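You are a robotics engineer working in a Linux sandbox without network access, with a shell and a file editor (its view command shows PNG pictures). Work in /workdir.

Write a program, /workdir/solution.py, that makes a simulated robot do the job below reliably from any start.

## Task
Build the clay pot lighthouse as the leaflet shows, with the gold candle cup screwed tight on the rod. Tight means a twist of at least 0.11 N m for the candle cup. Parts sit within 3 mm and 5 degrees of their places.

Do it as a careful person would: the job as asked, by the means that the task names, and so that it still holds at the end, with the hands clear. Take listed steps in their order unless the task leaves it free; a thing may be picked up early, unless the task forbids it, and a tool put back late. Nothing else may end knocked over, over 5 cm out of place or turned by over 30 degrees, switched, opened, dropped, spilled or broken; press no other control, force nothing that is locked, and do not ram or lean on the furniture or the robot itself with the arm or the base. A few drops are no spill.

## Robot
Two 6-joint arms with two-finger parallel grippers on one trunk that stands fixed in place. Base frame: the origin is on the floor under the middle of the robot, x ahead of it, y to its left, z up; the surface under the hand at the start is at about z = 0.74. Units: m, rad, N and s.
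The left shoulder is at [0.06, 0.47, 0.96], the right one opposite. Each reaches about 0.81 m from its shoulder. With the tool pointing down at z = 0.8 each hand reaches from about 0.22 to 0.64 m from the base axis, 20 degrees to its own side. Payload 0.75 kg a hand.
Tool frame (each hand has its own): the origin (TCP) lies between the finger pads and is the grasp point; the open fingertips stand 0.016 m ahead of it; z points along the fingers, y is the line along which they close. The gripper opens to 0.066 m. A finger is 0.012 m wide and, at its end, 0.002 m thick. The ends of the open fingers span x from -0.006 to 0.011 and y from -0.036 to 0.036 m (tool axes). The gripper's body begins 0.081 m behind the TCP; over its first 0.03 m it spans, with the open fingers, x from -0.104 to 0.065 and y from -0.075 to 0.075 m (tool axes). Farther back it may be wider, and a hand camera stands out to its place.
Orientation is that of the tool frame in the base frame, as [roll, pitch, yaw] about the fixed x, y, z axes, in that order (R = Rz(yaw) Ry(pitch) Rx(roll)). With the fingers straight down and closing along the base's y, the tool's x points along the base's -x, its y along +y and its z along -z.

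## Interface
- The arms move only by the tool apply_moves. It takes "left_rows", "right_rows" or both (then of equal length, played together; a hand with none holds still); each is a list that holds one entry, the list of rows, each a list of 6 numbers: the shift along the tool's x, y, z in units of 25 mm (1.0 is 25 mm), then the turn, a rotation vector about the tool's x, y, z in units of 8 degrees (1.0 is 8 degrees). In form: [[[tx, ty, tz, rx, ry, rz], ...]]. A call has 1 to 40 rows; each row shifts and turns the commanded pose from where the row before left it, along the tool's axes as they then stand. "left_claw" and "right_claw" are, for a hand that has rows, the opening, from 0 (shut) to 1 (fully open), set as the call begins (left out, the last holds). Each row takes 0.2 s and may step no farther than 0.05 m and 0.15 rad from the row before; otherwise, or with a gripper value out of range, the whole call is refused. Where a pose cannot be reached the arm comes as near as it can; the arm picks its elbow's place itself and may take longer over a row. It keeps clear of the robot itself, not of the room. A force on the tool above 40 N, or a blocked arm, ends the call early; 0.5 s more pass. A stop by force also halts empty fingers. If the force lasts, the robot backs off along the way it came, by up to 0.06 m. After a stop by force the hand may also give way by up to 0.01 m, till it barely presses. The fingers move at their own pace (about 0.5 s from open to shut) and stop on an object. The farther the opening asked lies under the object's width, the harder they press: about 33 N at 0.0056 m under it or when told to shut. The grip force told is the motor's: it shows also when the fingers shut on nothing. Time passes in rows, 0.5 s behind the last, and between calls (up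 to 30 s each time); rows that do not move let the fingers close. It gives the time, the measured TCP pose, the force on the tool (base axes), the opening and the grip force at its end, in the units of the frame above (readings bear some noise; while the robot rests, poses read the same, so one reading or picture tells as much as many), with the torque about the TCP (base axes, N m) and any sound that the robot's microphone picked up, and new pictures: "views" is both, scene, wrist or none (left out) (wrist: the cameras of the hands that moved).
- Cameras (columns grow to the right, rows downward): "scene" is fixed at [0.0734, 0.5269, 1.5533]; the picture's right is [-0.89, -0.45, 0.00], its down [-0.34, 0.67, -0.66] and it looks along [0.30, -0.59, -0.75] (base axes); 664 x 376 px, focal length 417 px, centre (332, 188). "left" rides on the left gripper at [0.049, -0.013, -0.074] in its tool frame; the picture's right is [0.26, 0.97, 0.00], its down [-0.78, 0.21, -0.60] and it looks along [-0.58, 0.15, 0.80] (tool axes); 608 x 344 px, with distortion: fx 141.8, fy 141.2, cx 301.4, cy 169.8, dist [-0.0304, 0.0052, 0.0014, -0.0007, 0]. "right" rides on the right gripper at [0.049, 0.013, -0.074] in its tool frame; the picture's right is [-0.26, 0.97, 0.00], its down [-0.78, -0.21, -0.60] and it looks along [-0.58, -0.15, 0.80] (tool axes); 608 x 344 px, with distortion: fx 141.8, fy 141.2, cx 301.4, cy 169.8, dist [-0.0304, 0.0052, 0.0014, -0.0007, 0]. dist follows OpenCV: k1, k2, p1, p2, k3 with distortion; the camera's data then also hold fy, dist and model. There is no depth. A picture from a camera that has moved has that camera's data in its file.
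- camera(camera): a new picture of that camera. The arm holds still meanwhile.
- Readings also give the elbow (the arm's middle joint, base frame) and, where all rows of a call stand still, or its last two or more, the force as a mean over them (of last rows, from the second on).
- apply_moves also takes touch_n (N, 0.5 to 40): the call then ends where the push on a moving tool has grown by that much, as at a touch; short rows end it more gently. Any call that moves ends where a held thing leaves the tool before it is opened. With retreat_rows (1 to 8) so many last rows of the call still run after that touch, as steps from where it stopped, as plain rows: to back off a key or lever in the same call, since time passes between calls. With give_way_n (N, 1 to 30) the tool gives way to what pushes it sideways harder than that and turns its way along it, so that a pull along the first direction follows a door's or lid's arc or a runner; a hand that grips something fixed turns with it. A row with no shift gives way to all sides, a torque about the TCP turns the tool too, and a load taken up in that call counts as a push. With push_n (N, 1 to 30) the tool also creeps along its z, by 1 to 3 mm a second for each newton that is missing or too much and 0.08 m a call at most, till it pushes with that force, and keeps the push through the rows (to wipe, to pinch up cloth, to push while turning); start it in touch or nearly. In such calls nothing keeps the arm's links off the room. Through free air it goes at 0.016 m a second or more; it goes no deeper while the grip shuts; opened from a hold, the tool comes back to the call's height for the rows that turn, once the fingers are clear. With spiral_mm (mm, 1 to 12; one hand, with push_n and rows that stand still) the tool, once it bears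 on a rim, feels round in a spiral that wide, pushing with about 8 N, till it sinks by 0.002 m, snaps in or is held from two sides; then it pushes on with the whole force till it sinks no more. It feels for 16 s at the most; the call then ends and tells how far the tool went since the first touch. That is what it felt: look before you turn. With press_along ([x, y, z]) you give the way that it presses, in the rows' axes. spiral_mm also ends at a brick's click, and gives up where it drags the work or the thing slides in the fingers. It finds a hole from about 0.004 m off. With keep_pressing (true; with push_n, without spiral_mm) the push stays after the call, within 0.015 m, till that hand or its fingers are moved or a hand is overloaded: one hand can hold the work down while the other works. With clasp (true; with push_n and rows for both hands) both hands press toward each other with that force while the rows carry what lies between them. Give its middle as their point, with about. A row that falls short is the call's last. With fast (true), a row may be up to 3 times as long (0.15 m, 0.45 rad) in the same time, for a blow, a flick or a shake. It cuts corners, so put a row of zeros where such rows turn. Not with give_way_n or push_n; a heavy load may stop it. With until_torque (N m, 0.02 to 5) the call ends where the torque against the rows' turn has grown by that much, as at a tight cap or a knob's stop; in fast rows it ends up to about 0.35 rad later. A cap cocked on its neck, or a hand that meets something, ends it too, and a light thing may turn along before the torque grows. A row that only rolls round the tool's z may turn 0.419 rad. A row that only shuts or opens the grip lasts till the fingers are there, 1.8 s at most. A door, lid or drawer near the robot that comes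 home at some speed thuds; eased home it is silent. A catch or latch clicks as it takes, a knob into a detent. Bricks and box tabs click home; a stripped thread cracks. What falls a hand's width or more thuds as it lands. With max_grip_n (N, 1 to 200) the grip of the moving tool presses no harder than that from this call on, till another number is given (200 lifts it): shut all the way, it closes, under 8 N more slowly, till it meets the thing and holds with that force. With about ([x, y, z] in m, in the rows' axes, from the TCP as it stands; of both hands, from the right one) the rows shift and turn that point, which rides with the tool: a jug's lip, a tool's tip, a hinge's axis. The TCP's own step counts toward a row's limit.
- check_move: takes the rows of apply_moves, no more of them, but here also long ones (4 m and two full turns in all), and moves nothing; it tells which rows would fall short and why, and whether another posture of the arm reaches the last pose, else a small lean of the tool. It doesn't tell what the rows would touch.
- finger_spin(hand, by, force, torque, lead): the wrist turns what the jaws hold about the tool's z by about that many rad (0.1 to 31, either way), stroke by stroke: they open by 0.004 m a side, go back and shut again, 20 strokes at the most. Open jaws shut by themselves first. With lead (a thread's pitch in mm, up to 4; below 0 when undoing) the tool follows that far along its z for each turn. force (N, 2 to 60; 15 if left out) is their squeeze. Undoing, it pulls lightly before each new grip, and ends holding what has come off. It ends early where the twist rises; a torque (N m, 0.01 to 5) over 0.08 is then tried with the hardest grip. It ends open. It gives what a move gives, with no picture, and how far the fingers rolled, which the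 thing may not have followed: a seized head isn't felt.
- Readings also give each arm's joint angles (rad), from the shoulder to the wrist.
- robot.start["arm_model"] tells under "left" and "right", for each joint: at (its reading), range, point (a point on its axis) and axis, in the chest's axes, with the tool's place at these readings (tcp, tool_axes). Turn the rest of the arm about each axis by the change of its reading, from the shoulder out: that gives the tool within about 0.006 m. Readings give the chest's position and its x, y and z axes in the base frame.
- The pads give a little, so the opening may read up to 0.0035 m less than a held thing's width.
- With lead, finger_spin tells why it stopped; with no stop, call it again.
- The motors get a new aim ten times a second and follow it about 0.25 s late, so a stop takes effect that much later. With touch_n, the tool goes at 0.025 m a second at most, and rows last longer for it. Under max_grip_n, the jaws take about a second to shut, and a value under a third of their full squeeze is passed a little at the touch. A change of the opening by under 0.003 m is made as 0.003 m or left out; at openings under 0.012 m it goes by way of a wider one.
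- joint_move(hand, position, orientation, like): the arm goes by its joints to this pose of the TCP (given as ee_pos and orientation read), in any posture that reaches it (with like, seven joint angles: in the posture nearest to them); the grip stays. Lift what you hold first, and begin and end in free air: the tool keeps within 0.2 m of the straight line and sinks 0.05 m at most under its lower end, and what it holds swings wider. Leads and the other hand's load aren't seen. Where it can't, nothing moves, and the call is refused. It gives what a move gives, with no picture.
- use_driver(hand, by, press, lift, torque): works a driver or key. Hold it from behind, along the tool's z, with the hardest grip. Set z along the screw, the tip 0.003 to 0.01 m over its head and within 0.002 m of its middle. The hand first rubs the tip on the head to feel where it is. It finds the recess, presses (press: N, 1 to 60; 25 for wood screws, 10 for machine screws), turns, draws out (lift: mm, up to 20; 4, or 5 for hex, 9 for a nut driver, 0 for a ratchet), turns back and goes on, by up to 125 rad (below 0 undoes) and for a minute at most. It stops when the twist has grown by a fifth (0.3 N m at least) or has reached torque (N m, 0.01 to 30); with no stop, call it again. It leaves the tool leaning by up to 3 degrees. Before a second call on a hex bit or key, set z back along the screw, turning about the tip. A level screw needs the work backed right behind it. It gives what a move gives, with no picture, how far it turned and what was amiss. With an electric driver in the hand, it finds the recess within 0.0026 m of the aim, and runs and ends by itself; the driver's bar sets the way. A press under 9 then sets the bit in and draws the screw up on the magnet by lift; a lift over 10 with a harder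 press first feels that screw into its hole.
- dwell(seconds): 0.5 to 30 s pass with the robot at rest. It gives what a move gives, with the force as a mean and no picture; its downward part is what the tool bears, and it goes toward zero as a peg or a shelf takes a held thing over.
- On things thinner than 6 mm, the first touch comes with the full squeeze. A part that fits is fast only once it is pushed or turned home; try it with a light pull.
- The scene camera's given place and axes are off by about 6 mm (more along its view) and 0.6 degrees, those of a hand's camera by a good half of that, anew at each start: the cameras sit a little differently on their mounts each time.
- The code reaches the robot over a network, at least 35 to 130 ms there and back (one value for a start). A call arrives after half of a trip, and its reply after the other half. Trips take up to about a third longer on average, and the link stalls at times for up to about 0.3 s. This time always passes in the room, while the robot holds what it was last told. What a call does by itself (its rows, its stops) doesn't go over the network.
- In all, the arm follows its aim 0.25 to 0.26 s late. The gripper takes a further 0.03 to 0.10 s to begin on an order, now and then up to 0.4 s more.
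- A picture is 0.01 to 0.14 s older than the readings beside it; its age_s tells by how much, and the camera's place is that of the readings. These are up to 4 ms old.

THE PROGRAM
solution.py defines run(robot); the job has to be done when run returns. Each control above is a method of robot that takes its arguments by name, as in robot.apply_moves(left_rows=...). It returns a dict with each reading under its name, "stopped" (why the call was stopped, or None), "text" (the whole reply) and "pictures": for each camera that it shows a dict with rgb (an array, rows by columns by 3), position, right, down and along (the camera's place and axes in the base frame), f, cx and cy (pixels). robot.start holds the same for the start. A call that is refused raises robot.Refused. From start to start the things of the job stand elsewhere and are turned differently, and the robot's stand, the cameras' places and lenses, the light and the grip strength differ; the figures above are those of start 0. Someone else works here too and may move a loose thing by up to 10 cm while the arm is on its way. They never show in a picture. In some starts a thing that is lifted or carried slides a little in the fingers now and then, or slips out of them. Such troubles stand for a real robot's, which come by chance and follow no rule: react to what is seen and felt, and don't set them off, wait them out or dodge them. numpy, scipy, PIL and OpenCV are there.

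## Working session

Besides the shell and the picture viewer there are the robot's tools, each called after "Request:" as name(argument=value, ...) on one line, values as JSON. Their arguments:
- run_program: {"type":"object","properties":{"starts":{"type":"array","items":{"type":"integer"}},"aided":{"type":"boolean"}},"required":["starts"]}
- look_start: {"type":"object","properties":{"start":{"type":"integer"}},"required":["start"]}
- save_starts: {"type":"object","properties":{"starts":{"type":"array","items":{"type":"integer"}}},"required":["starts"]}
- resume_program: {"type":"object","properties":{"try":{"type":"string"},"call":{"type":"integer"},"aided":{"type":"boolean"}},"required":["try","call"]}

Start 0 reads:
clock: 0.0
left_ee_pos: [0.2739, 0.096, 1.0752]
left_orientation: [3.129, -0.007, -3.142]
left_contact_force: [0.2, -0.2, 0.1]
left_moment: [0.04, -0.01, 0.01]
left_width: 0.0661
left_grasp_force: 0.0
left_joint angles: [1.051, 0.267, 0.0, 1.166, 0.0, 1.723, 1.049]
left_elbow: [0.128, 0.3521, 1.234]
right_ee_pos: [0.3009, -0.1875, 1.0855]
right_orientation: [-3.134, -0.005, -3.14]
right_contact_force: [0.5, -0.4, 0.0]
right_moment: [0.03, -0.03, 0.0]
right_width: 0.0661
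right_grasp_force: 0.1
right_joint angles: [0.866, 0.051, 0.0, 1.426, 0.0, 1.676, 0.862]
right_elbow: [0.108, -0.4129, 1.257]
chest position: [-0.0001, 0.0001, 0.9601]
chest axes: [[1.0, 0.0, 0.0], [0.0, 1.0, 0.0], [0.0, 0.0, 1.0]]
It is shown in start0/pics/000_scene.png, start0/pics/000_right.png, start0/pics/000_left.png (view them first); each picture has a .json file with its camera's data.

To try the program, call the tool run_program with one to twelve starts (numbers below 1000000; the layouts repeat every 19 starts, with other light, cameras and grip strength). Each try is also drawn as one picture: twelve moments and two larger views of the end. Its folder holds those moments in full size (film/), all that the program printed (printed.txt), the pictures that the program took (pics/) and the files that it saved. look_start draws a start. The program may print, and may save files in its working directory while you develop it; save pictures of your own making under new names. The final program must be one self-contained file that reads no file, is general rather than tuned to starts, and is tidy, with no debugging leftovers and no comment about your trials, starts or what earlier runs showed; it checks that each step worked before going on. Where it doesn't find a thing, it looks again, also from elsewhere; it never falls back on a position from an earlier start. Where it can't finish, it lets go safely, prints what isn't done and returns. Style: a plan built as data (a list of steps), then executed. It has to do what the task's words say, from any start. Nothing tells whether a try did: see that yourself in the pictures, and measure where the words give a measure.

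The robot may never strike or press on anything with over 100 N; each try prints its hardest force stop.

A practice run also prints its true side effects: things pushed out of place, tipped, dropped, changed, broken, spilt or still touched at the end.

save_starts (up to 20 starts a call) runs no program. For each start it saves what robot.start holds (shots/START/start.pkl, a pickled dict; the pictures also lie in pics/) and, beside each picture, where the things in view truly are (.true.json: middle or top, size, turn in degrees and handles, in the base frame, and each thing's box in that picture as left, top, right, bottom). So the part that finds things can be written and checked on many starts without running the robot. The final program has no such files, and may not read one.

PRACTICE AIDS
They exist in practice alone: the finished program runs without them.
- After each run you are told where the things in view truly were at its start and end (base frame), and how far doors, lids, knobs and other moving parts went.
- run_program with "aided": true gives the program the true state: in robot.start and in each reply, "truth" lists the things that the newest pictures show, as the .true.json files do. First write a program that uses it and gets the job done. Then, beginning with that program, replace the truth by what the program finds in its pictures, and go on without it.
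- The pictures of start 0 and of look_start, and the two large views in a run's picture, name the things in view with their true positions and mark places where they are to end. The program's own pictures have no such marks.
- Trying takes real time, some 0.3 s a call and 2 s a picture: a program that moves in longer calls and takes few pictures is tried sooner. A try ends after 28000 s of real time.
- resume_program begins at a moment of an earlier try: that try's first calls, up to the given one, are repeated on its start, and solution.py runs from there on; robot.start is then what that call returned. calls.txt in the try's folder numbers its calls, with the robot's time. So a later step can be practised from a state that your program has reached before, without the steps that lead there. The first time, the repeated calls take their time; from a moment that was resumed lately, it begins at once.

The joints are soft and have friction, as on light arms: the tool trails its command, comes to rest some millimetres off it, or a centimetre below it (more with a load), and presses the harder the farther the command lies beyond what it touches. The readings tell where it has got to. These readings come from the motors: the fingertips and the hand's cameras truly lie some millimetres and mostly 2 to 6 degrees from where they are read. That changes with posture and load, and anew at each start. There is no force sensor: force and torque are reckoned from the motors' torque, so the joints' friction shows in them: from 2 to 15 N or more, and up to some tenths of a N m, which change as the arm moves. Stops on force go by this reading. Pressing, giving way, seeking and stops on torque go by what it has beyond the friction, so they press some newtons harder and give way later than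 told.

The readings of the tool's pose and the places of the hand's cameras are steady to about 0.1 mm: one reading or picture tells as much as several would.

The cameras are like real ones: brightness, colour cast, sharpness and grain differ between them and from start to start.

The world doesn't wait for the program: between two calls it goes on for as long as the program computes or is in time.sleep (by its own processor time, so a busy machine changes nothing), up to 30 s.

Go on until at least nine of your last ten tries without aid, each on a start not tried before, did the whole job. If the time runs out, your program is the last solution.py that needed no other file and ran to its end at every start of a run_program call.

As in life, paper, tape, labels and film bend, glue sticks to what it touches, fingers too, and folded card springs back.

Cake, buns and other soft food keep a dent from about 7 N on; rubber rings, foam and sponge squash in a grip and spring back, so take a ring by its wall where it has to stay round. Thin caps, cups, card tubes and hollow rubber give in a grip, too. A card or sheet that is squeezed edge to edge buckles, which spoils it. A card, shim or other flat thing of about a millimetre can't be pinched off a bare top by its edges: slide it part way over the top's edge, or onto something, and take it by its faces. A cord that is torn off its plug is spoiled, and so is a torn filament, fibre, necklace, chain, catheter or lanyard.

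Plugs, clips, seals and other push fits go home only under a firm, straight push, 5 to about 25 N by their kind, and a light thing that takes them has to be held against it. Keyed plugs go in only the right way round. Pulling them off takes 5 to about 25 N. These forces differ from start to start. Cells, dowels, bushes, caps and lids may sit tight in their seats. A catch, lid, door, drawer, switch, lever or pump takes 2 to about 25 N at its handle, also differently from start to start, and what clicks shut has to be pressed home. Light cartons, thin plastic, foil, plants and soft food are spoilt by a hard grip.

```bash
cd /workdir; ls -laR . | head -50; for f in start0/pics/*.json; do echo $f; cat $f; echo; done; nproc; free -g; python3 -c "import cv2, scipy, numpy, sys; print(cv2.__version__, scipy.__version__, numpy.__version__, sys.version)"
```

```text
.:
total 16
drwxr-xr-x  4 agent agent 4096 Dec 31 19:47 .
drwxr-xr-x 22 root  root  4096 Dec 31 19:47 ..
drwxr-xr-x  2 agent agent 4096 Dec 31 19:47 pics
drwxr-xr-x  3 agent agent 4096 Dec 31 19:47 start0

./pics:
total 8
drwxr-xr-x 2 agent agent 4096 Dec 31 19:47 .
drwxr-xr-x 4 agent agent 4096 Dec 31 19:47 ..

./start0:
total 12
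drwxr-xr-x 3 agent agent 4096 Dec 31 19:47 .
drwxr-xr-x 4 agent agent 4096 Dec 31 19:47 ..
drwxr-xr-x 2 agent agent 4096 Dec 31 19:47 pics

./start0/pics:
total 1016
drwxr-xr-x 2 agent agent   4096 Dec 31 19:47 .
drwxr-xr-x 3 agent agent   4096 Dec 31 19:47 ..
-rw-r--r-- 1 agent agent    274 Jan  1  1970 000_left.json
-rw-r--r-- 1 agent agent 310973 Jan  1  1970 000_left.png
-rw-r--r-- 1 agent agent    278 Jan  1  1970 000_right.json
-rw-r--r-- 1 agent agent 295815 Jan  1  1970 000_right.png
-rw-r--r-- 1 agent agent    199 Jan  1  1970 000_scene.json
-rw-r--r-- 1 agent agent 406447 Jan  1  1970 000_scene.png
start0/pics/000_left.json
{"position": [0.226, 0.0822, 1.1486], "right": [-0.2542, 0.9671, 0.0149], "down": [0.7806, 0.196, 0.5935], "along": [0.571, 0.1624, -0.8047], "f": 141.8, "cx": 301.4, "cy": 169.8, "fy": 141.2, "dist": [-0.0304, 0.0052, 0.0014, -0.0007, 0], "model": "radial", "age_s": 0.018}
start0/pics/000_right.json
{"position": [0.2527, -0.174, 1.1586], "right": [0.2559, 0.9667, -0.0075], "down": [0.7796, -0.2017, 0.5928], "along": [0.5715, -0.1575, -0.8052], "f": 141.8, "cx": 301.4, "cy": 169.8, "fy": 141.2, "dist": [-0.0304, 0.0052, 0.0014, -0.0007, 0], "model": "radial", "age_s": 0.02}
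start0/pics/000_scene.json
{"position": [0.0734, 0.5269, 1.5533], "right": [-0.8937, -0.4487, 0.0], "down": [-0.3367, 0.6705, -0.6611], "along": [0.2966, -0.5908, -0.7503], "f": 416.9, "cx": 332.0, "cy": 188.0, "age_s": 0.058}
2
               total        used        free      shared  buff/cache   available
Mem:               3           0           3           0           0           3
Swap:              0           0           0
4.12.0 1.16.1 2.3.5 3.13.15 (main, Aug  5 2026, 12:25:43) [GCC 15.3.0]
```

View /workdir/start0/pics/000_scene.png

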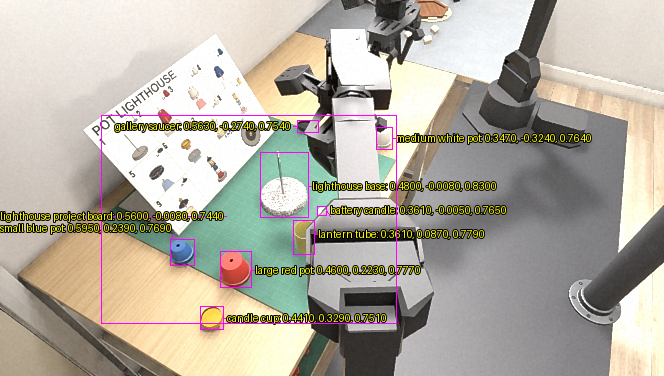

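View /workdir/start0/pics/000_right.png

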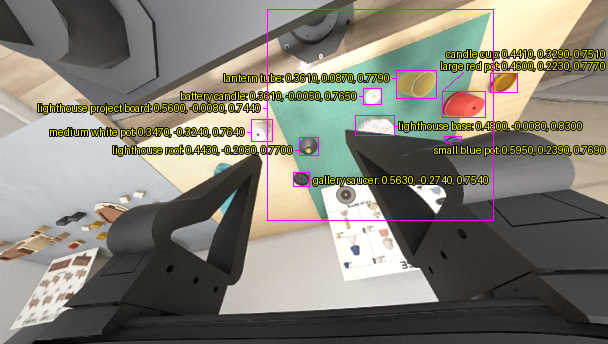

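View /workdir/start0/pics/000_left.png

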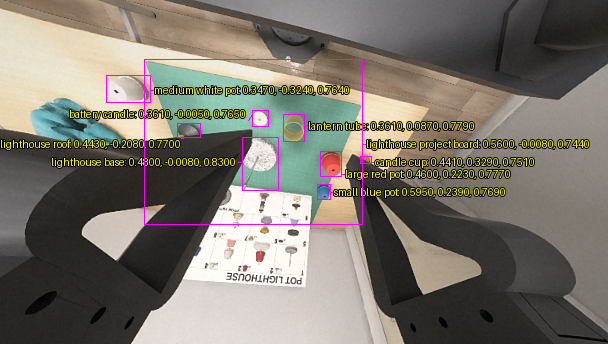

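Request:
save_starts(starts=[0,1,2,3,4,5,6,7,8,9,10,11,12,13,14,15,16,17,18])

```text
shots/0: start.pkl, pics/000_scene.true.json, pics/000_right.true.json, pics/000_left.true.json
shots/1: start.pkl, pics/000_scene.true.json, pics/000_right.true.json, pics/000_left.true.json
shots/2: start.pkl, pics/000_scene.true.json, pics/000_right.true.json, pics/000_left.true.json
shots/3: start.pkl, pics/000_scene.true.json, pics/000_right.true.json, pics/000_left.true.json
shots/4: start.pkl, pics/000_scene.true.json, pics/000_right.true.json, pics/000_left.true.json
shots/5: start.pkl, pics/000_scene.true.json, pics/000_right.true.json, pics/000_left.true.json
shots/6: start.pkl, pics/000_scene.true.json, pics/000_right.true.json, pics/000_left.true.json
shots/7: start.pkl, pics/000_scene.true.json, pics/000_right.true.json, pics/000_left.true.json
shots/8: start.pkl, pics/000_scene.true.json, pics/000_right.true.json, pics/000_left.true.json
shots/9: start.pkl, pics/000_scene.true.json, pics/000_right.true.json, pics/000_left.true.json
shots/10: start.pkl, pics/000_scene.true.json, pics/000_right.true.json, pics/000_left.true.json
shots/11: start.pkl, pics/000_scene.true.json, pics/000_right.true.json, pics/000_left.true.json
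shots/12: start.pkl, pics/000_scene.true.json, pics/000_right.true.json, pics/000_left.true.json
shots/13: start.pkl, pics/000_scene.true.json, pics/000_right.true.json, pics/000_left.true.json
shots/14: start.pkl, pics/000_scene.true.json, pics/000_right.true.json, pics/000_left.true.json
shots/15: start.pkl, pics/000_scene.true.json, pics/000_right.true.json, pics/000_left.true.json
shots/16: start.pkl, pics/000_scene.true.json, pics/000_right.true.json, pics/000_left.true.json
shots/17: start.pkl, pics/000_scene.true.json, pics/000_right.true.json, pics/000_left.true.json
shots/18: start.pkl, pics/000_scene.true.json, pics/000_right.true.json, pics/000_left.true.json
```

Request:
look_start(start=1)

```text
clock: 0.0
left_ee_pos: [0.4483, 0.3247, 1.0012]
left_orientation: [3.138, -0.01, -3.14]
left_contact_force: [-0.1, 0.4, 0.2]
left_moment: [0.02, 0.05, 0.01]
left_width: 0.0661
left_grasp_force: 0.0
left_joint angles: [0.358, 0.206, 0.0, 1.501, 0.0, 1.447, 0.358]
left_elbow: [0.172, 0.428, 1.2408]
right_ee_pos: [0.2756, -0.0913, 1.0861]
right_orientation: [-3.131, -0.003, 3.141]
right_contact_force: [0.5, 0.2, -0.1]
right_moment: [0.02, 0.0, 0.03]
right_width: 0.0661
right_grasp_force: 0.1
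right_joint angles: [1.054, 0.29, 0.0, 1.096, -0.002, 1.766, 1.052]
right_elbow: [0.131, -0.3459, 1.2299]
chest position: [0.0002, -0.0001, 0.96]
chest axes: [[1.0, 0.0004, 0.0], [-0.0004, 1.0, 0.0], [0.0, 0.0, 1.0]]
pictures: runs/002_start1/pics/000_scene.png, runs/002_start1/pics/000_right.png, runs/002_start1/pics/000_left.png
```

```bash
cd /workdir; ls -R shots/0 runs; python3 -c "
import json
for c in ['scene','left','right']:
    d=json.load(open(f'shots/0/pics/000_{c}.true.json'))
    print(c, type(d))
    for x in (d if isinstance(d,list) else d.items()): print('  ',x)
import pickle
s=pickle.load(open('shots/0/start.pkl','rb'))
for k,v in s.items():
    if k=='pictures':
        for c,p in v.items(): print(c,{a:(b if a!='rgb' else b.shape) for a,b in p.items()})
    else: print(k,repr(v))
"
```

```text
runs:
002_start1

runs/002_start1:
pics

runs/002_start1/pics:
000_left.json
000_left.png
000_right.json
000_right.png
000_scene.json
000_scene.png

shots/0:
pics
start.pkl

shots/0/pics:
000_left.json
000_left.png
000_left.true.json
000_right.json
000_right.png
000_right.true.json
000_scene.json
000_scene.png
000_scene.true.json
scene <class 'dict'>
   ('time_s', 0.0)
   ('things', [{'name': 'lighthouse base', 'centre': [0.48, -0.008, 0.83], 'size': [0.12, 0.12, 0.162], 'yaw': -90.0, 'tilt': 0, 'foot_top_z': [0.749, 0.91], 'box': [260, 152, 308, 217]}, {'name': 'large red pot', 'centre': [0.46, 0.223, 0.777], 'size': [0.065, 0.063, 0.056], 'yaw': -122.0, 'tilt': 0, 'foot_top_z': [0.749, 0.805], 'box': [220, 251, 251, 287]}, {'name': 'medium white pot', 'centre': [0.347, -0.324, 0.764], 'size': [0.058, 0.057, 0.048], 'yaw': -108.0, 'tilt': 0, 'foot_top_z': [0.74, 0.788], 'box': [376, 127, 392, 149]}, {'name': 'small blue pot', 'centre': [0.595, 0.239, 0.769], 'size':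 [0.051, 0.05, 0.04], 'yaw': -84.0, 'tilt': 0, 'foot_top_z': [0.749, 0.789], 'box': [170, 239, 194, 265]}, {'name': 'gallery saucer', 'centre': [0.563, -0.274, 0.754], 'size': [0.06, 0.06, 0.012], 'yaw': 21.0, 'tilt': 15, 'foot_top_z': [0.738, 0.77], 'box': [297, 120, 318, 132]}, {'name': 'battery candle', 'centre': [0.361, -0.005, 0.765], 'size': [0.038, 0.038, 0.033], 'yaw': 52.0, 'tilt': 0, 'foot_top_z': [0.749, 0.782], 'box': [317, 206, 326, 215]}, {'name': 'lantern tube', 'centre': [0.361, 0.087, 0.779], 'size': [0.051, 0.051, 0.061], 'yaw': 3.0, 'tilt': 0, 'foot_top_z': [0.749, 0.81], 'box': [293, 220, 314, 254]}, {'name': 'lighthouse roof', 'centre': [0.443, -0.208, 0.77], 'size': [0.06, 0.06, 0.042], 'yaw': 10.0, 'tilt': 0, 'foot_top_z': [0.749, 0.791]}, {'name': 'candle cup', 'centre': [0.441, 0.329, 0.751], 'size': [0.043, 0.043, 0.023], 'yaw': -174.0, 'tilt': 0, 'foot_top_z': [0.74, 0.763], 'box': [200, 306, 223, 329]}, {'name': 'lighthouse project board', 'centre': [0.56, -0.008, 0.744], 'size': [0.52, 0.56, 0.009], 'yaw': -90.0, 'tilt': 0, 'foot_top_z': [0.74, 0.749], 'box': [101, 115, 396, 323]}])
left <class 'dict'>
   ('time_s', 0.0)
   ('things', [{'name': 'lighthouse base', 'centre': [0.48, -0.008, 0.83], 'size': [0.12, 0.12, 0.162], 'yaw': -90.0, 'tilt': 0, 'foot_top_z': [0.749, 0.91], 'box': [242, 137, 278, 190]}, {'name': 'large red pot', 'centre': [0.46, 0.223, 0.777], 'size': [0.065, 0.063, 0.056], 'yaw': -122.0, 'tilt': 0, 'foot_top_z': [0.749, 0.805], 'box': [320, 151, 341, 176]}, {'name': 'medium white pot', 'centre': [0.347, -0.324, 0.764], 'size': [0.058, 0.057, 0.048], 'yaw': -108.0, 'tilt': 0, 'foot_top_z': [0.74, 0.788], 'box': [106, 75, 150, 102]}, {'name': 'small blue pot', 'centre': [0.595, 0.239, 0.769], 'size': [0.051, 0.05, 0.04], 'yaw':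 -84.0, 'tilt': 0, 'foot_top_z': [0.749, 0.789], 'box': [317, 184, 330, 199]}, {'name': 'gallery saucer', 'centre': [0.563, -0.274, 0.754], 'size': [0.06, 0.06, 0.012], 'yaw': 21.0, 'tilt': 15, 'foot_top_z': [0.738, 0.77]}, {'name': 'battery candle', 'centre': [0.361, -0.005, 0.765], 'size': [0.038, 0.038, 0.033], 'yaw': 52.0, 'tilt': 0, 'foot_top_z': [0.749, 0.782], 'box': [252, 110, 268, 126]}, {'name': 'lantern tube', 'centre': [0.361, 0.087, 0.779], 'size': [0.051, 0.051, 0.061], 'yaw': 3.0, 'tilt': 0, 'foot_top_z': [0.749, 0.81], 'box': [283, 114, 304, 141]}, {'name': 'lighthouse roof', 'centre': [0.443, -0.208, 0.77], 'size': [0.06, 0.06, 0.042], 'yaw': 10.0, 'tilt': 0, 'foot_top_z': [0.749, 0.791], 'box': [177, 123, 200, 137]}, {'name': 'candle cup', 'centre': [0.441, 0.329, 0.751], 'size': [0.043, 0.043, 0.023], 'yaw': -174.0, 'tilt': 0, 'foot_top_z': [0.74, 0.763], 'box': [360, 156, 371, 163]}, {'name': 'lighthouse project board', 'centre': [0.56, -0.008, 0.744], 'size': [0.52, 0.56, 0.009], 'yaw': -90.0, 'tilt': 0, 'foot_top_z': [0.74, 0.749], 'box': [144, 59, 362, 224]}])
right <class 'dict'>
   ('time_s', 0.0)
   ('things', [{'name': 'lighthouse base', 'centre': [0.48, -0.008, 0.83], 'size': [0.12, 0.12, 0.162], 'yaw': -90.0, 'tilt': 0, 'foot_top_z': [0.749, 0.91], 'box': [355, 115, 394, 135]}, {'name': 'large red pot', 'centre': [0.46, 0.223, 0.777], 'size': [0.065, 0.063, 0.056], 'yaw': -122.0, 'tilt': 0, 'foot_top_z': [0.749, 0.805], 'box': [442, 91, 485, 117]}, {'name': 'medium white pot', 'centre': [0.347, -0.324, 0.764], 'size': [0.058, 0.057, 0.048], 'yaw': -108.0, 'tilt': 0, 'foot_top_z': [0.74, 0.788], 'box': [251, 119, 272, 141]}, {'name': 'small blue pot', 'centre': [0.595, 0.239, 0.769], 'size': [0.051, 0.05, 0.04], 'yaw': -84.0, 'tilt': 0, 'foot_top_z':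 [0.749, 0.789], 'box': [444, 136, 461, 141]}, {'name': 'gallery saucer', 'centre': [0.563, -0.274, 0.754], 'size': [0.06, 0.06, 0.012], 'yaw': 21.0, 'tilt': 15, 'foot_top_z': [0.738, 0.77], 'box': [293, 172, 309, 186]}, {'name': 'battery candle', 'centre': [0.361, -0.005, 0.765], 'size': [0.038, 0.038, 0.033], 'yaw': 52.0, 'tilt': 0, 'foot_top_z': [0.749, 0.782], 'box': [363, 88, 381, 104]}, {'name': 'lantern tube', 'centre': [0.361, 0.087, 0.779], 'size': [0.051, 0.051, 0.061], 'yaw': 3.0, 'tilt': 0, 'foot_top_z': [0.749, 0.81], 'box': [396, 70, 436, 98]}, {'name': 'lighthouse roof', 'centre': [0.443, -0.208, 0.77], 'size': [0.06, 0.06, 0.042], 'yaw': 10.0, 'tilt': 0, 'foot_top_z': [0.749, 0.791], 'box': [299, 137, 318, 155]}, {'name': 'candle cup', 'centre': [0.441, 0.329, 0.751], 'size': [0.043, 0.043, 0.023], 'yaw': -174.0, 'tilt': 0, 'foot_top_z': [0.74, 0.763], 'box': [490, 73, 517, 92]}, {'name': 'lighthouse project board', 'centre': [0.56, -0.008, 0.744], 'size': [0.52, 0.56, 0.009], 'yaw': -90.0, 'tilt': 0, 'foot_top_z': [0.74, 0.749], 'box': [267, 9, 493, 220]}])
stopped None
text 'clock: 0.0\nleft_ee_pos: [0.2739, 0.096, 1.0752]\nleft_orientation: [3.129, -0.007, -3.142]\nleft_contact_force: [0.2, -0.2, 0.1]\nleft_moment: [0.04, -0.01, 0.01]\nleft_width: 0.0661\nleft_grasp_force: 0.0\nleft_joint angles: [1.051, 0.267, 0.0, 1.166, 0.0, 1.723, 1.049]\nleft_elbow: [0.128, 0.3521, 1.234]\nright_ee_pos: [0.3009, -0.1875, 1.0855]\nright_orientation: [-3.134, -0.005, -3.14]\nright_contact_force: [0.5, -0.4, 0.0]\nright_moment: [0.03, -0.03, 0.0]\nright_width: 0.0661\nright_grasp_force: 0.1\nright_joint angles: [0.866, 0.051, 0.0, 1.426, 0.0, 1.676, 0.862]\nright_elbow: [0.108, -0.4129, 1.257]\nchest position: [-0.0001, 0.0001, 0.9601]\nchest axes: [[1.0, 0.0, 0.0],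 [0.0, 1.0, 0.0], [0.0, 0.0, 1.0]]'
clock 0.0
left_ee_pos [0.2739, 0.096, 1.0752]
left_orientation [3.129, -0.007, -3.142]
left_contact_force [0.2, -0.2, 0.1]
left_moment [0.04, -0.01, 0.01]
left_width 0.0661
left_grasp_force 0.0
left_joint angles [1.051, 0.267, 0.0, 1.166, 0.0, 1.723, 1.049]
left_elbow [0.128, 0.3521, 1.234]
right_ee_pos [0.3009, -0.1875, 1.0855]
right_orientation [-3.134, -0.005, -3.14]
right_contact_force [0.5, -0.4, 0.0]
right_moment [0.03, -0.03, 0.0]
right_width 0.0661
right_grasp_force 0.1
right_joint angles [0.866, 0.051, 0.0, 1.426, 0.0, 1.676, 0.862]
right_elbow [0.108, -0.4129, 1.257]
chest position [-0.0001, 0.0001, 0.9601]
chest axes [[1.0, 0.0, 0.0], [0.0, 1.0, 0.0], [0.0, 0.0, 1.0]]
scene {'position': array([0.0734, 0.5269, 1.5533]), 'right': array([-0.8937, -0.4487,  0.    ]), 'down': array([-0.3367,  0.6705, -0.6611]), 'along': array([ 0.2966, -0.5908, -0.7503]), 'f': 416.9, 'cx': 332.0, 'cy': 188.0, 'age_s': 0.058, 'rgb': (376, 664, 3)}
right {'position': array([ 0.2527, -0.174 ,  1.1586]), 'right': array([ 0.2559,  0.9667, -0.0075]), 'down': array([ 0.7796, -0.2017,  0.5928]), 'along': array([ 0.5715, -0.1575, -0.8052]), 'f': 141.8, 'cx': 301.4, 'cy': 169.8, 'fy': 141.2, 'dist': array([-0.0304,  0.0052,  0.0014, -0.0007,  0.    ]), 'model': 'radial', 'age_s': 0.02, 'rgb': (344, 608, 3)}
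left {'position': array([0.226 , 0.0822, 1.1486]), 'right': array([-0.2542,  0.9671,  0.0149]), 'down': array([0.7806, 0.196 , 0.5935]), 'along': array([ 0.571 ,  0.1624, -0.8047]), 'f': 141.8, 'cx': 301.4, 'cy': 169.8, 'fy': 141.2, 'dist': array([-0.0304,  0.0052,  0.0014, -0.0007,  0.    ]), 'model': 'radial', 'age_s': 0.018, 'rgb': (344, 608, 3)}
arm_model {'left': {'at': [1.05104, 0.26669, 0.0, 1.1664, 0.00052, 1.72229, 1.04964], 'range': [[-3.05433, 3.05433], [-1.81514, 1.22173], [0.0, 0.0], [0.03491, 3.10669], [-3.05433, 3.05433], [-1.8326, 2.19911], [-3.05433, 3.05433]], 'point': [[0.06, 0.47, -0.048], [0.06, 0.47, 0.0], [0.06, 0.47, 0.0], [0.1278, 0.3515, 0.2737], [0.2262, 0.1796, 0.3011], [0.2754, 0.0936, 0.3148], [0.2746, 0.0948, 0.2101]], 'axis': [[0.0, 0.0, -1.0], [0.8679, 0.4967, 0.0], [0.0, 0.0, 0.0], [0.8679, 0.4967, 0.0], [-0.492, 0.8597, -0.1371], [0.868, 0.4966, -0.0005], [0.0073, -0.0118, 0.9999]], 'slides': [False, False, False, False, False, False, False], 'tcp': [0.274, 0.0959, 0.1151], 'tool_axes': [[-1.0, 0.0007, 0.0065], [0.0007, 0.9999, 0.0118], [-0.0065, 0.0118, -0.9999]]}, 'right': {'at': [0.86499, 0.04992, 0.0, 1.42541, -0.00017, 1.67587, 0.86254], 'range': [[-3.05433, 3.05433], [-1.81514, 1.22173], [0.0, 0.0], [0.03491, 3.10669], [-3.05433, 3.05433], [-1.8326, 2.19911], [-3.05433, 3.05433]], 'point': [[0.06, -0.47, -0.0481], [0.06, -0.47, 0.0], [0.06, -0.47, 0.0], [0.1083, -0.4133, 0.2967], [0.2374, -0.2618, 0.3157], [0.302, -0.186, 0.3253], [0.3014, -0.1868, 0.2205]], 'axis': [[0.0, 0.0, 1.0], [-0.7611, 0.6486, 0.0], [0.0, 0.0, 0.0], [-0.7611, 0.6486, 0.0], [0.6457, 0.7576, 0.0954], [-0.7611, 0.6486, -0.0002], [-0.0061, -0.0074, -1.0]], 'slides': [False, False, False, False, False, False, False], 'tcp': [0.3009, -0.1875, 0.1255], 'tool_axes':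 [[-1.0, -0.0016, 0.0053], [-0.0017, 1.0, -0.0074], [-0.0053, -0.0074, -1.0]]}}
```

View /workdir/runs/002_start1/pics/000_scene.png

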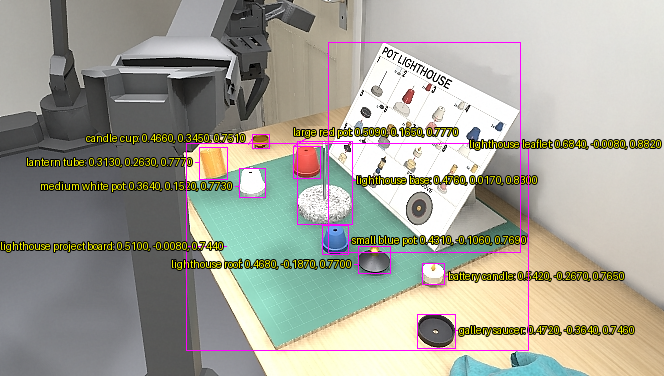

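```bash
cd /workdir; mkdir -p tmp; cat > montage.py <<'E'
import pickle, numpy as np, cv2, json
ims=[]
for i in range(19):
    s=pickle.load(open(f'shots/{i}/start.pkl','rb'))
    p=s['pictures']['scene']
    im=p['rgb'][:,:,::-1].copy()
    cv2.putText(im,str(i),(5,25),0,0.8,(0,0,255),2)
    ims.append(im)
    print(i,p['position'],p['along'],p['f'],im.shape, s['left_ee_pos'],s['right_ee_pos'],s['chest position'], s['pictures']['left']['f'], s['pictures']['left']['rgb'].shape)
ims.append(ims[0]*0)
H=max(i.shape[0] for i in ims);W=max(i.shape[1] for i in ims)
ims=[cv2.copyMakeBorder(i,0,H-i.shape[0],0,W-i.shape[1],0) for i in ims]
for k in range(0,20,6):
    g=ims[k:k+6]
    while len(g)<6:g.append(ims[-1])
    cv2.imwrite(f'tmp/m{k//6}.png',np.vstack([np.hstack(g[j:j+2]) for j in (0,2,4)]))
E
python3 montage.py
python3 - <<'E'
import json
for i in range(19):
    T={}
    for c in ['scene','left','right']:
        for t in json.load(open(f'/workdir/shots/{i}/pics/000_{c}.true.json'))['things']: T[t['name']]=t
    print(i)
    for n,t in T.items(): print('   ',n,t['centre'],t['size'],t['yaw'],t['tilt'],t['foot_top_z'], {k:v for k,v in t.items() if k not in('name','centre','size','yaw','tilt','foot_top_z','box')} or '')
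    if i>5: break
E
```

```text
0 [0.0734 0.5269 1.5533] [ 0.2966 -0.5908 -0.7503] 416.9 (376, 664, 3) [0.2739, 0.096, 1.0752] [0.3009, -0.1875, 1.0855] [-0.0001, 0.0001, 0.9601] 141.8 (344, 608, 3)
1 [ 0.0561 -0.7429  1.3946] [ 0.4124  0.7106 -0.57  ] 503.7 (376, 664, 3) [0.4483, 0.3247, 1.0012] [0.2756, -0.0913, 1.0861] [0.0002, -0.0001, 0.96] 141.8 (344, 608, 3)
2 [-0.1653  0.4955  1.3575] [ 0.577  -0.6108 -0.5421] 516.5 (376, 664, 3) [0.3174, 0.1574, 1.0404] [0.3082, -0.1743, 1.0634] [-0.0001, 0.0, 0.96] 141.8 (344, 608, 3)
3 [-0.0843 -0.7071  1.7497] [ 0.3962  0.5627 -0.7255] 516.5 (376, 664, 3) [0.3728, 0.1896, 1.0099] [0.2776, -0.0832, 1.0719] [-0.0001, -0.0, 0.9599] 141.8 (344, 608, 3)
4 [-0.3142 -0.9213  2.1996] [ 0.3934  0.4626 -0.7945] 516.5 (376, 664, 3) [0.3477, 0.0636, 0.9997] [0.4371, -0.3888, 1.0748] [0.0001, -0.0001, 0.9597] 141.8 (344, 608, 3)
5 [-0.0396  0.1374  2.0852] [ 0.3164 -0.127  -0.9401] 516.5 (376, 664, 3) [0.2792, 0.0789, 1.0541] [0.3541, -0.2231, 1.0002] [-0.0002, 0.0001, 0.96] 141.8 (344, 608, 3)
6 [0.2124 0.6236 1.4619] [ 0.2344 -0.6758 -0.6988] 436.5 (376, 664, 3) [0.3443, 0.0818, 1.026] [0.3593, -0.2147, 1.0488] [-0.0001, -0.0, 0.96] 141.8 (344, 608, 3)
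7 [-0.0177  0.0849  2.1005] [ 0.2522 -0.0767 -0.9646] 516.5 (376, 664, 3) [0.3473, 0.0676, 0.9955] [0.3906, -0.2556, 1.0391] [0.0, 0.0001, 0.96] 141.8 (344, 608, 3)
8 [0.2796 0.6759 1.3342] [ 0.1792 -0.7862 -0.5914] 426.9 (376, 664, 3) [0.3375, 0.1064, 1.018] [0.3336, -0.1185, 0.9875] [0.0, -0.0001, 0.96] 141.8 (344, 608, 3)
9 [ 0.0512 -0.42    1.6265] [ 0.3739  0.3731 -0.8491] 496.6 (376, 664, 3) [0.3505, 0.0461, 0.9856] [0.3615, -0.2101, 0.9918] [0.0, 0.0, 0.9599] 141.8 (344, 608, 3)
10 [-0.6406 -1.6383  2.0835] [ 0.4708  0.6862 -0.5545] 516.5 (376, 664, 3) [0.2895, 0.0143, 1.0351] [0.4311, -0.3355, 0.9998] [-0.0002, 0.0, 0.96] 141.8 (344, 608, 3)
11 [-0.1434  0.9468  2.207 ] [ 0.3084 -0.5319 -0.7886] 516.5 (376, 664, 3) [0.3039, 0.1825, 1.0738] [0.2794, -0.0781, 1.0521] [-0.0001, 0.0001, 0.96] 141.8 (344, 608, 3)
12 [-0.3523  0.7733  2.128 ] [ 0.4336 -0.5206 -0.7355] 516.5 (376, 664, 3) [0.3415, 0.0936, 1.0366] [0.4277, -0.2906, 1.0354] [-0.0, 0.0, 0.96] 141.8 (344, 608, 3)
13 [ 0.1258 -0.6667  1.3522] [ 0.3846  0.7128 -0.5865] 516.5 (376, 664, 3) [0.3221, 0.147, 1.0522] [0.3391, -0.102, 1.0336] [0.0, -0.0002, 0.9602] 141.8 (344, 608, 3)
14 [ 0.2119 -0.7328  1.4315] [ 0.2527  0.7234 -0.6425] 471.2 (376, 664, 3) [0.2745, 0.0946, 1.0555] [0.2624, -0.1241, 1.0781] [-0.0, -0.0, 0.96] 141.8 (344, 608, 3)
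15 [-0.6993 -1.5124  2.0643] [ 0.5135  0.6411 -0.5703] 516.5 (376, 664, 3) [0.3538, 0.022, 1.0014] [0.4185, -0.3583, 1.0649] [-0.0, 0.0001, 0.96] 141.8 (344, 608, 3)
16 [-0.0078  0.0407  2.12  ] [ 0.2915  0.0184 -0.9564] 516.5 (376, 664, 3) [0.3233, 0.1457, 1.0489] [0.2716, -0.1021, 1.0733] [0.0001, 0.0001, 0.9599] 141.8 (344, 608, 3)
17 [ 0.1891 -0.6818  1.4096] [ 0.2322  0.7541 -0.6143] 498.6 (376, 664, 3) [0.3856, 0.1617, 0.9661] [0.3363, -0.1099, 1.0102] [0.0, 0.0, 0.96] 141.8 (344, 608, 3)
18 [0.1857 0.7928 1.2013] [ 0.2158 -0.8869 -0.4085] 467.5 (376, 664, 3) [0.3154, 0.1609, 1.0524] [0.3224, -0.1471, 1.0493] [0.0, 0.0, 0.96] 141.8 (344, 608, 3)
0
    lighthouse base [0.48, -0.008, 0.83] [0.12, 0.12, 0.162] -90.0 0 [0.749, 0.91] 
    large red pot [0.46, 0.223, 0.777] [0.065, 0.063, 0.056] -122.0 0 [0.749, 0.805] 
    medium white pot [0.347, -0.324, 0.764] [0.058, 0.057, 0.048] -108.0 0 [0.74, 0.788] 
    small blue pot [0.595, 0.239, 0.769] [0.051, 0.05, 0.04] -84.0 0 [0.749, 0.789] 
    gallery saucer [0.563, -0.274, 0.754] [0.06, 0.06, 0.012] 21.0 15 [0.738, 0.77] 
    battery candle [0.361, -0.005, 0.765] [0.038, 0.038, 0.033] 52.0 0 [0.749, 0.782] 
    lantern tube [0.361, 0.087, 0.779] [0.051, 0.051, 0.061] 3.0 0 [0.749, 0.81] 
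    lighthouse roof [0.443, -0.208, 0.77] [0.06, 0.06, 0.042] 10.0 0 [0.749, 0.791] 
    candle cup [0.441, 0.329, 0.751] [0.043, 0.043, 0.023] -174.0 0 [0.74, 0.763] 
    lighthouse project board [0.56, -0.008, 0.744] [0.52, 0.56, 0.009] -90.0 0 [0.74, 0.749] 
1
    lighthouse base [0.476, 0.017, 0.83] [0.12, 0.12, 0.162] -71.0 0 [0.749, 0.91] 
    large red pot [0.509, 0.165, 0.777] [0.065, 0.063, 0.056] 144.0 0 [0.749, 0.805] 
    medium white pot [0.364, 0.152, 0.773] [0.058, 0.057, 0.048] 1.0 0 [0.749, 0.797] 
    small blue pot [0.431, -0.106, 0.769] [0.051, 0.05, 0.04] -24.0 0 [0.749, 0.789] 
    gallery saucer [0.472, -0.364, 0.746] [0.06, 0.06, 0.012] 171.0 0 [0.74, 0.752] 
    battery candle [0.542, -0.267, 0.765] [0.038, 0.038, 0.033] 84.0 0 [0.749, 0.782] 
    lantern tube [0.313, 0.263, 0.777] [0.051, 0.051, 0.061] 11.0 20 [0.738, 0.817] 
    lighthouse roof [0.468, -0.187, 0.77] [0.06, 0.06, 0.042] -5.0 0 [0.749, 0.791] 
    candle cup [0.466, 0.345, 0.751] [0.043, 0.043, 0.023] 17.0 0 [0.74, 0.763] 
    lighthouse project board [0.51, -0.008, 0.744] [0.52, 0.56, 0.009] -90.0 0 [0.74, 0.749] 
    lighthouse leaflet [0.684, -0.008, 0.882] [0.42, 0.193, 0.265] -90.0 0 [0.749, 1.014] 
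2
    lighthouse base [0.425, -0.042, 0.83] [0.12, 0.12, 0.162] -91.0 0 [0.749, 0.91] 
    large red pot [0.504, 0.202, 0.777] [0.065, 0.063, 0.056] 145.0 0 [0.749, 0.805] 
    medium white pot [0.358, -0.183, 0.773] [0.058, 0.057, 0.048] -37.0 0 [0.749, 0.797] 
    small blue pot [0.308, -0.061, 0.769] [0.051, 0.05, 0.04] 45.0 0 [0.749, 0.789] 
    gallery saucer [0.47, -0.197, 0.755] [0.06, 0.06, 0.012] 23.0 0 [0.749, 0.761] 
    battery candle [0.532, -0.391, 0.756] [0.038, 0.038, 0.033] 174.0 0 [0.74, 0.773] 
    lantern tube [0.391, 0.116, 0.779] [0.051, 0.051, 0.061] 28.0 0 [0.749, 0.81] 
    lighthouse roof [0.414, -0.384, 0.761] [0.06, 0.06, 0.042] -23.0 0 [0.74, 0.782] 
    candle cup [0.402, 0.251, 0.751] [0.043, 0.043, 0.023] -112.0 0 [0.74, 0.763] 
    lighthouse project board [0.505, -0.043, 0.744] [0.52, 0.56, 0.009] -91.0 0 [0.74, 0.749] 
    lighthouse leaflet [0.678, -0.046, 0.882] [0.42, 0.193, 0.265] -91.0 0 [0.749, 1.014] 
3
    lighthouse base [0.406, 0.086, 0.83] [0.12, 0.12, 0.162] 62.0 0 [0.749, 0.91] 
    large red pot [0.552, 0.217, 0.777] [0.065, 0.063, 0.056] -101.0 0 [0.749, 0.805] 
    medium white pot [0.485, -0.147, 0.773] [0.058, 0.057, 0.048] 141.0 0 [0.749, 0.797] 
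    small blue pot [0.411, 0.227, 0.769] [0.051, 0.05, 0.04] -82.0 0 [0.749, 0.789] 
    gallery saucer [0.552, -0.246, 0.755] [0.06, 0.06, 0.012] 7.0 0 [0.749, 0.761] 
    battery candle [0.344, -0.291, 0.761] [0.038, 0.038, 0.033] -112.0 18 [0.738, 0.785] 
    lantern tube [0.57, 0.13, 0.779] [0.051, 0.051, 0.061] 167.0 0 [0.749, 0.81] 
    lighthouse roof [0.422, -0.05, 0.77] [0.06, 0.06, 0.042] 109.0 0 [0.749, 0.791] 
    candle cup [0.403, 0.294, 0.751] [0.043, 0.043, 0.023] 85.0 0 [0.74, 0.763] 
    lighthouse project board [0.538, -0.014, 0.744] [0.52, 0.56, 0.009] -89.0 0 [0.74, 0.749] 
    lighthouse leaflet [0.712, -0.013, 0.882] [0.42, 0.193, 0.265] -89.0 0 [0.749, 1.014] 
4
    lighthouse base [0.372, -0.097, 0.83] [0.12, 0.12, 0.162] -46.0 0 [0.749, 0.91] 
    large red pot [0.304, 0.204, 0.774] [0.065, 0.063, 0.056] 5.0 12 [0.74, 0.808] 
    medium white pot [0.291, -0.304, 0.773] [0.058, 0.057, 0.048] 3.0 0 [0.749, 0.797] 
    small blue pot [0.5, 0.093, 0.769] [0.051, 0.05, 0.04] -88.0 0 [0.749, 0.789] 
    gallery saucer [0.426, -0.31, 0.755] [0.06, 0.06, 0.012] -19.0 0 [0.749, 0.761] 
    battery candle [0.526, -0.323, 0.765] [0.038, 0.038, 0.033] 109.0 0 [0.749, 0.782] 
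    lantern tube [0.406, 0.068, 0.779] [0.051, 0.051, 0.061] 26.0 0 [0.749, 0.81] 
    lighthouse roof [0.365, -0.469, 0.761] [0.06, 0.06, 0.042] 71.0 0 [0.74, 0.782] 
    candle cup [0.502, -0.01, 0.76] [0.043, 0.043, 0.023] 153.0 0 [0.749, 0.772] 
    lighthouse project board [0.473, -0.066, 0.744] [0.52, 0.56, 0.009] -87.0 0 [0.74, 0.749] 
    lighthouse leaflet [0.647, -0.058, 0.882] [0.42, 0.193, 0.265] -87.0 0 [0.749, 1.014] Traceback (most recent call last):
  File "<stdin>", line 7, in <module>
KeyError: 'size'
```

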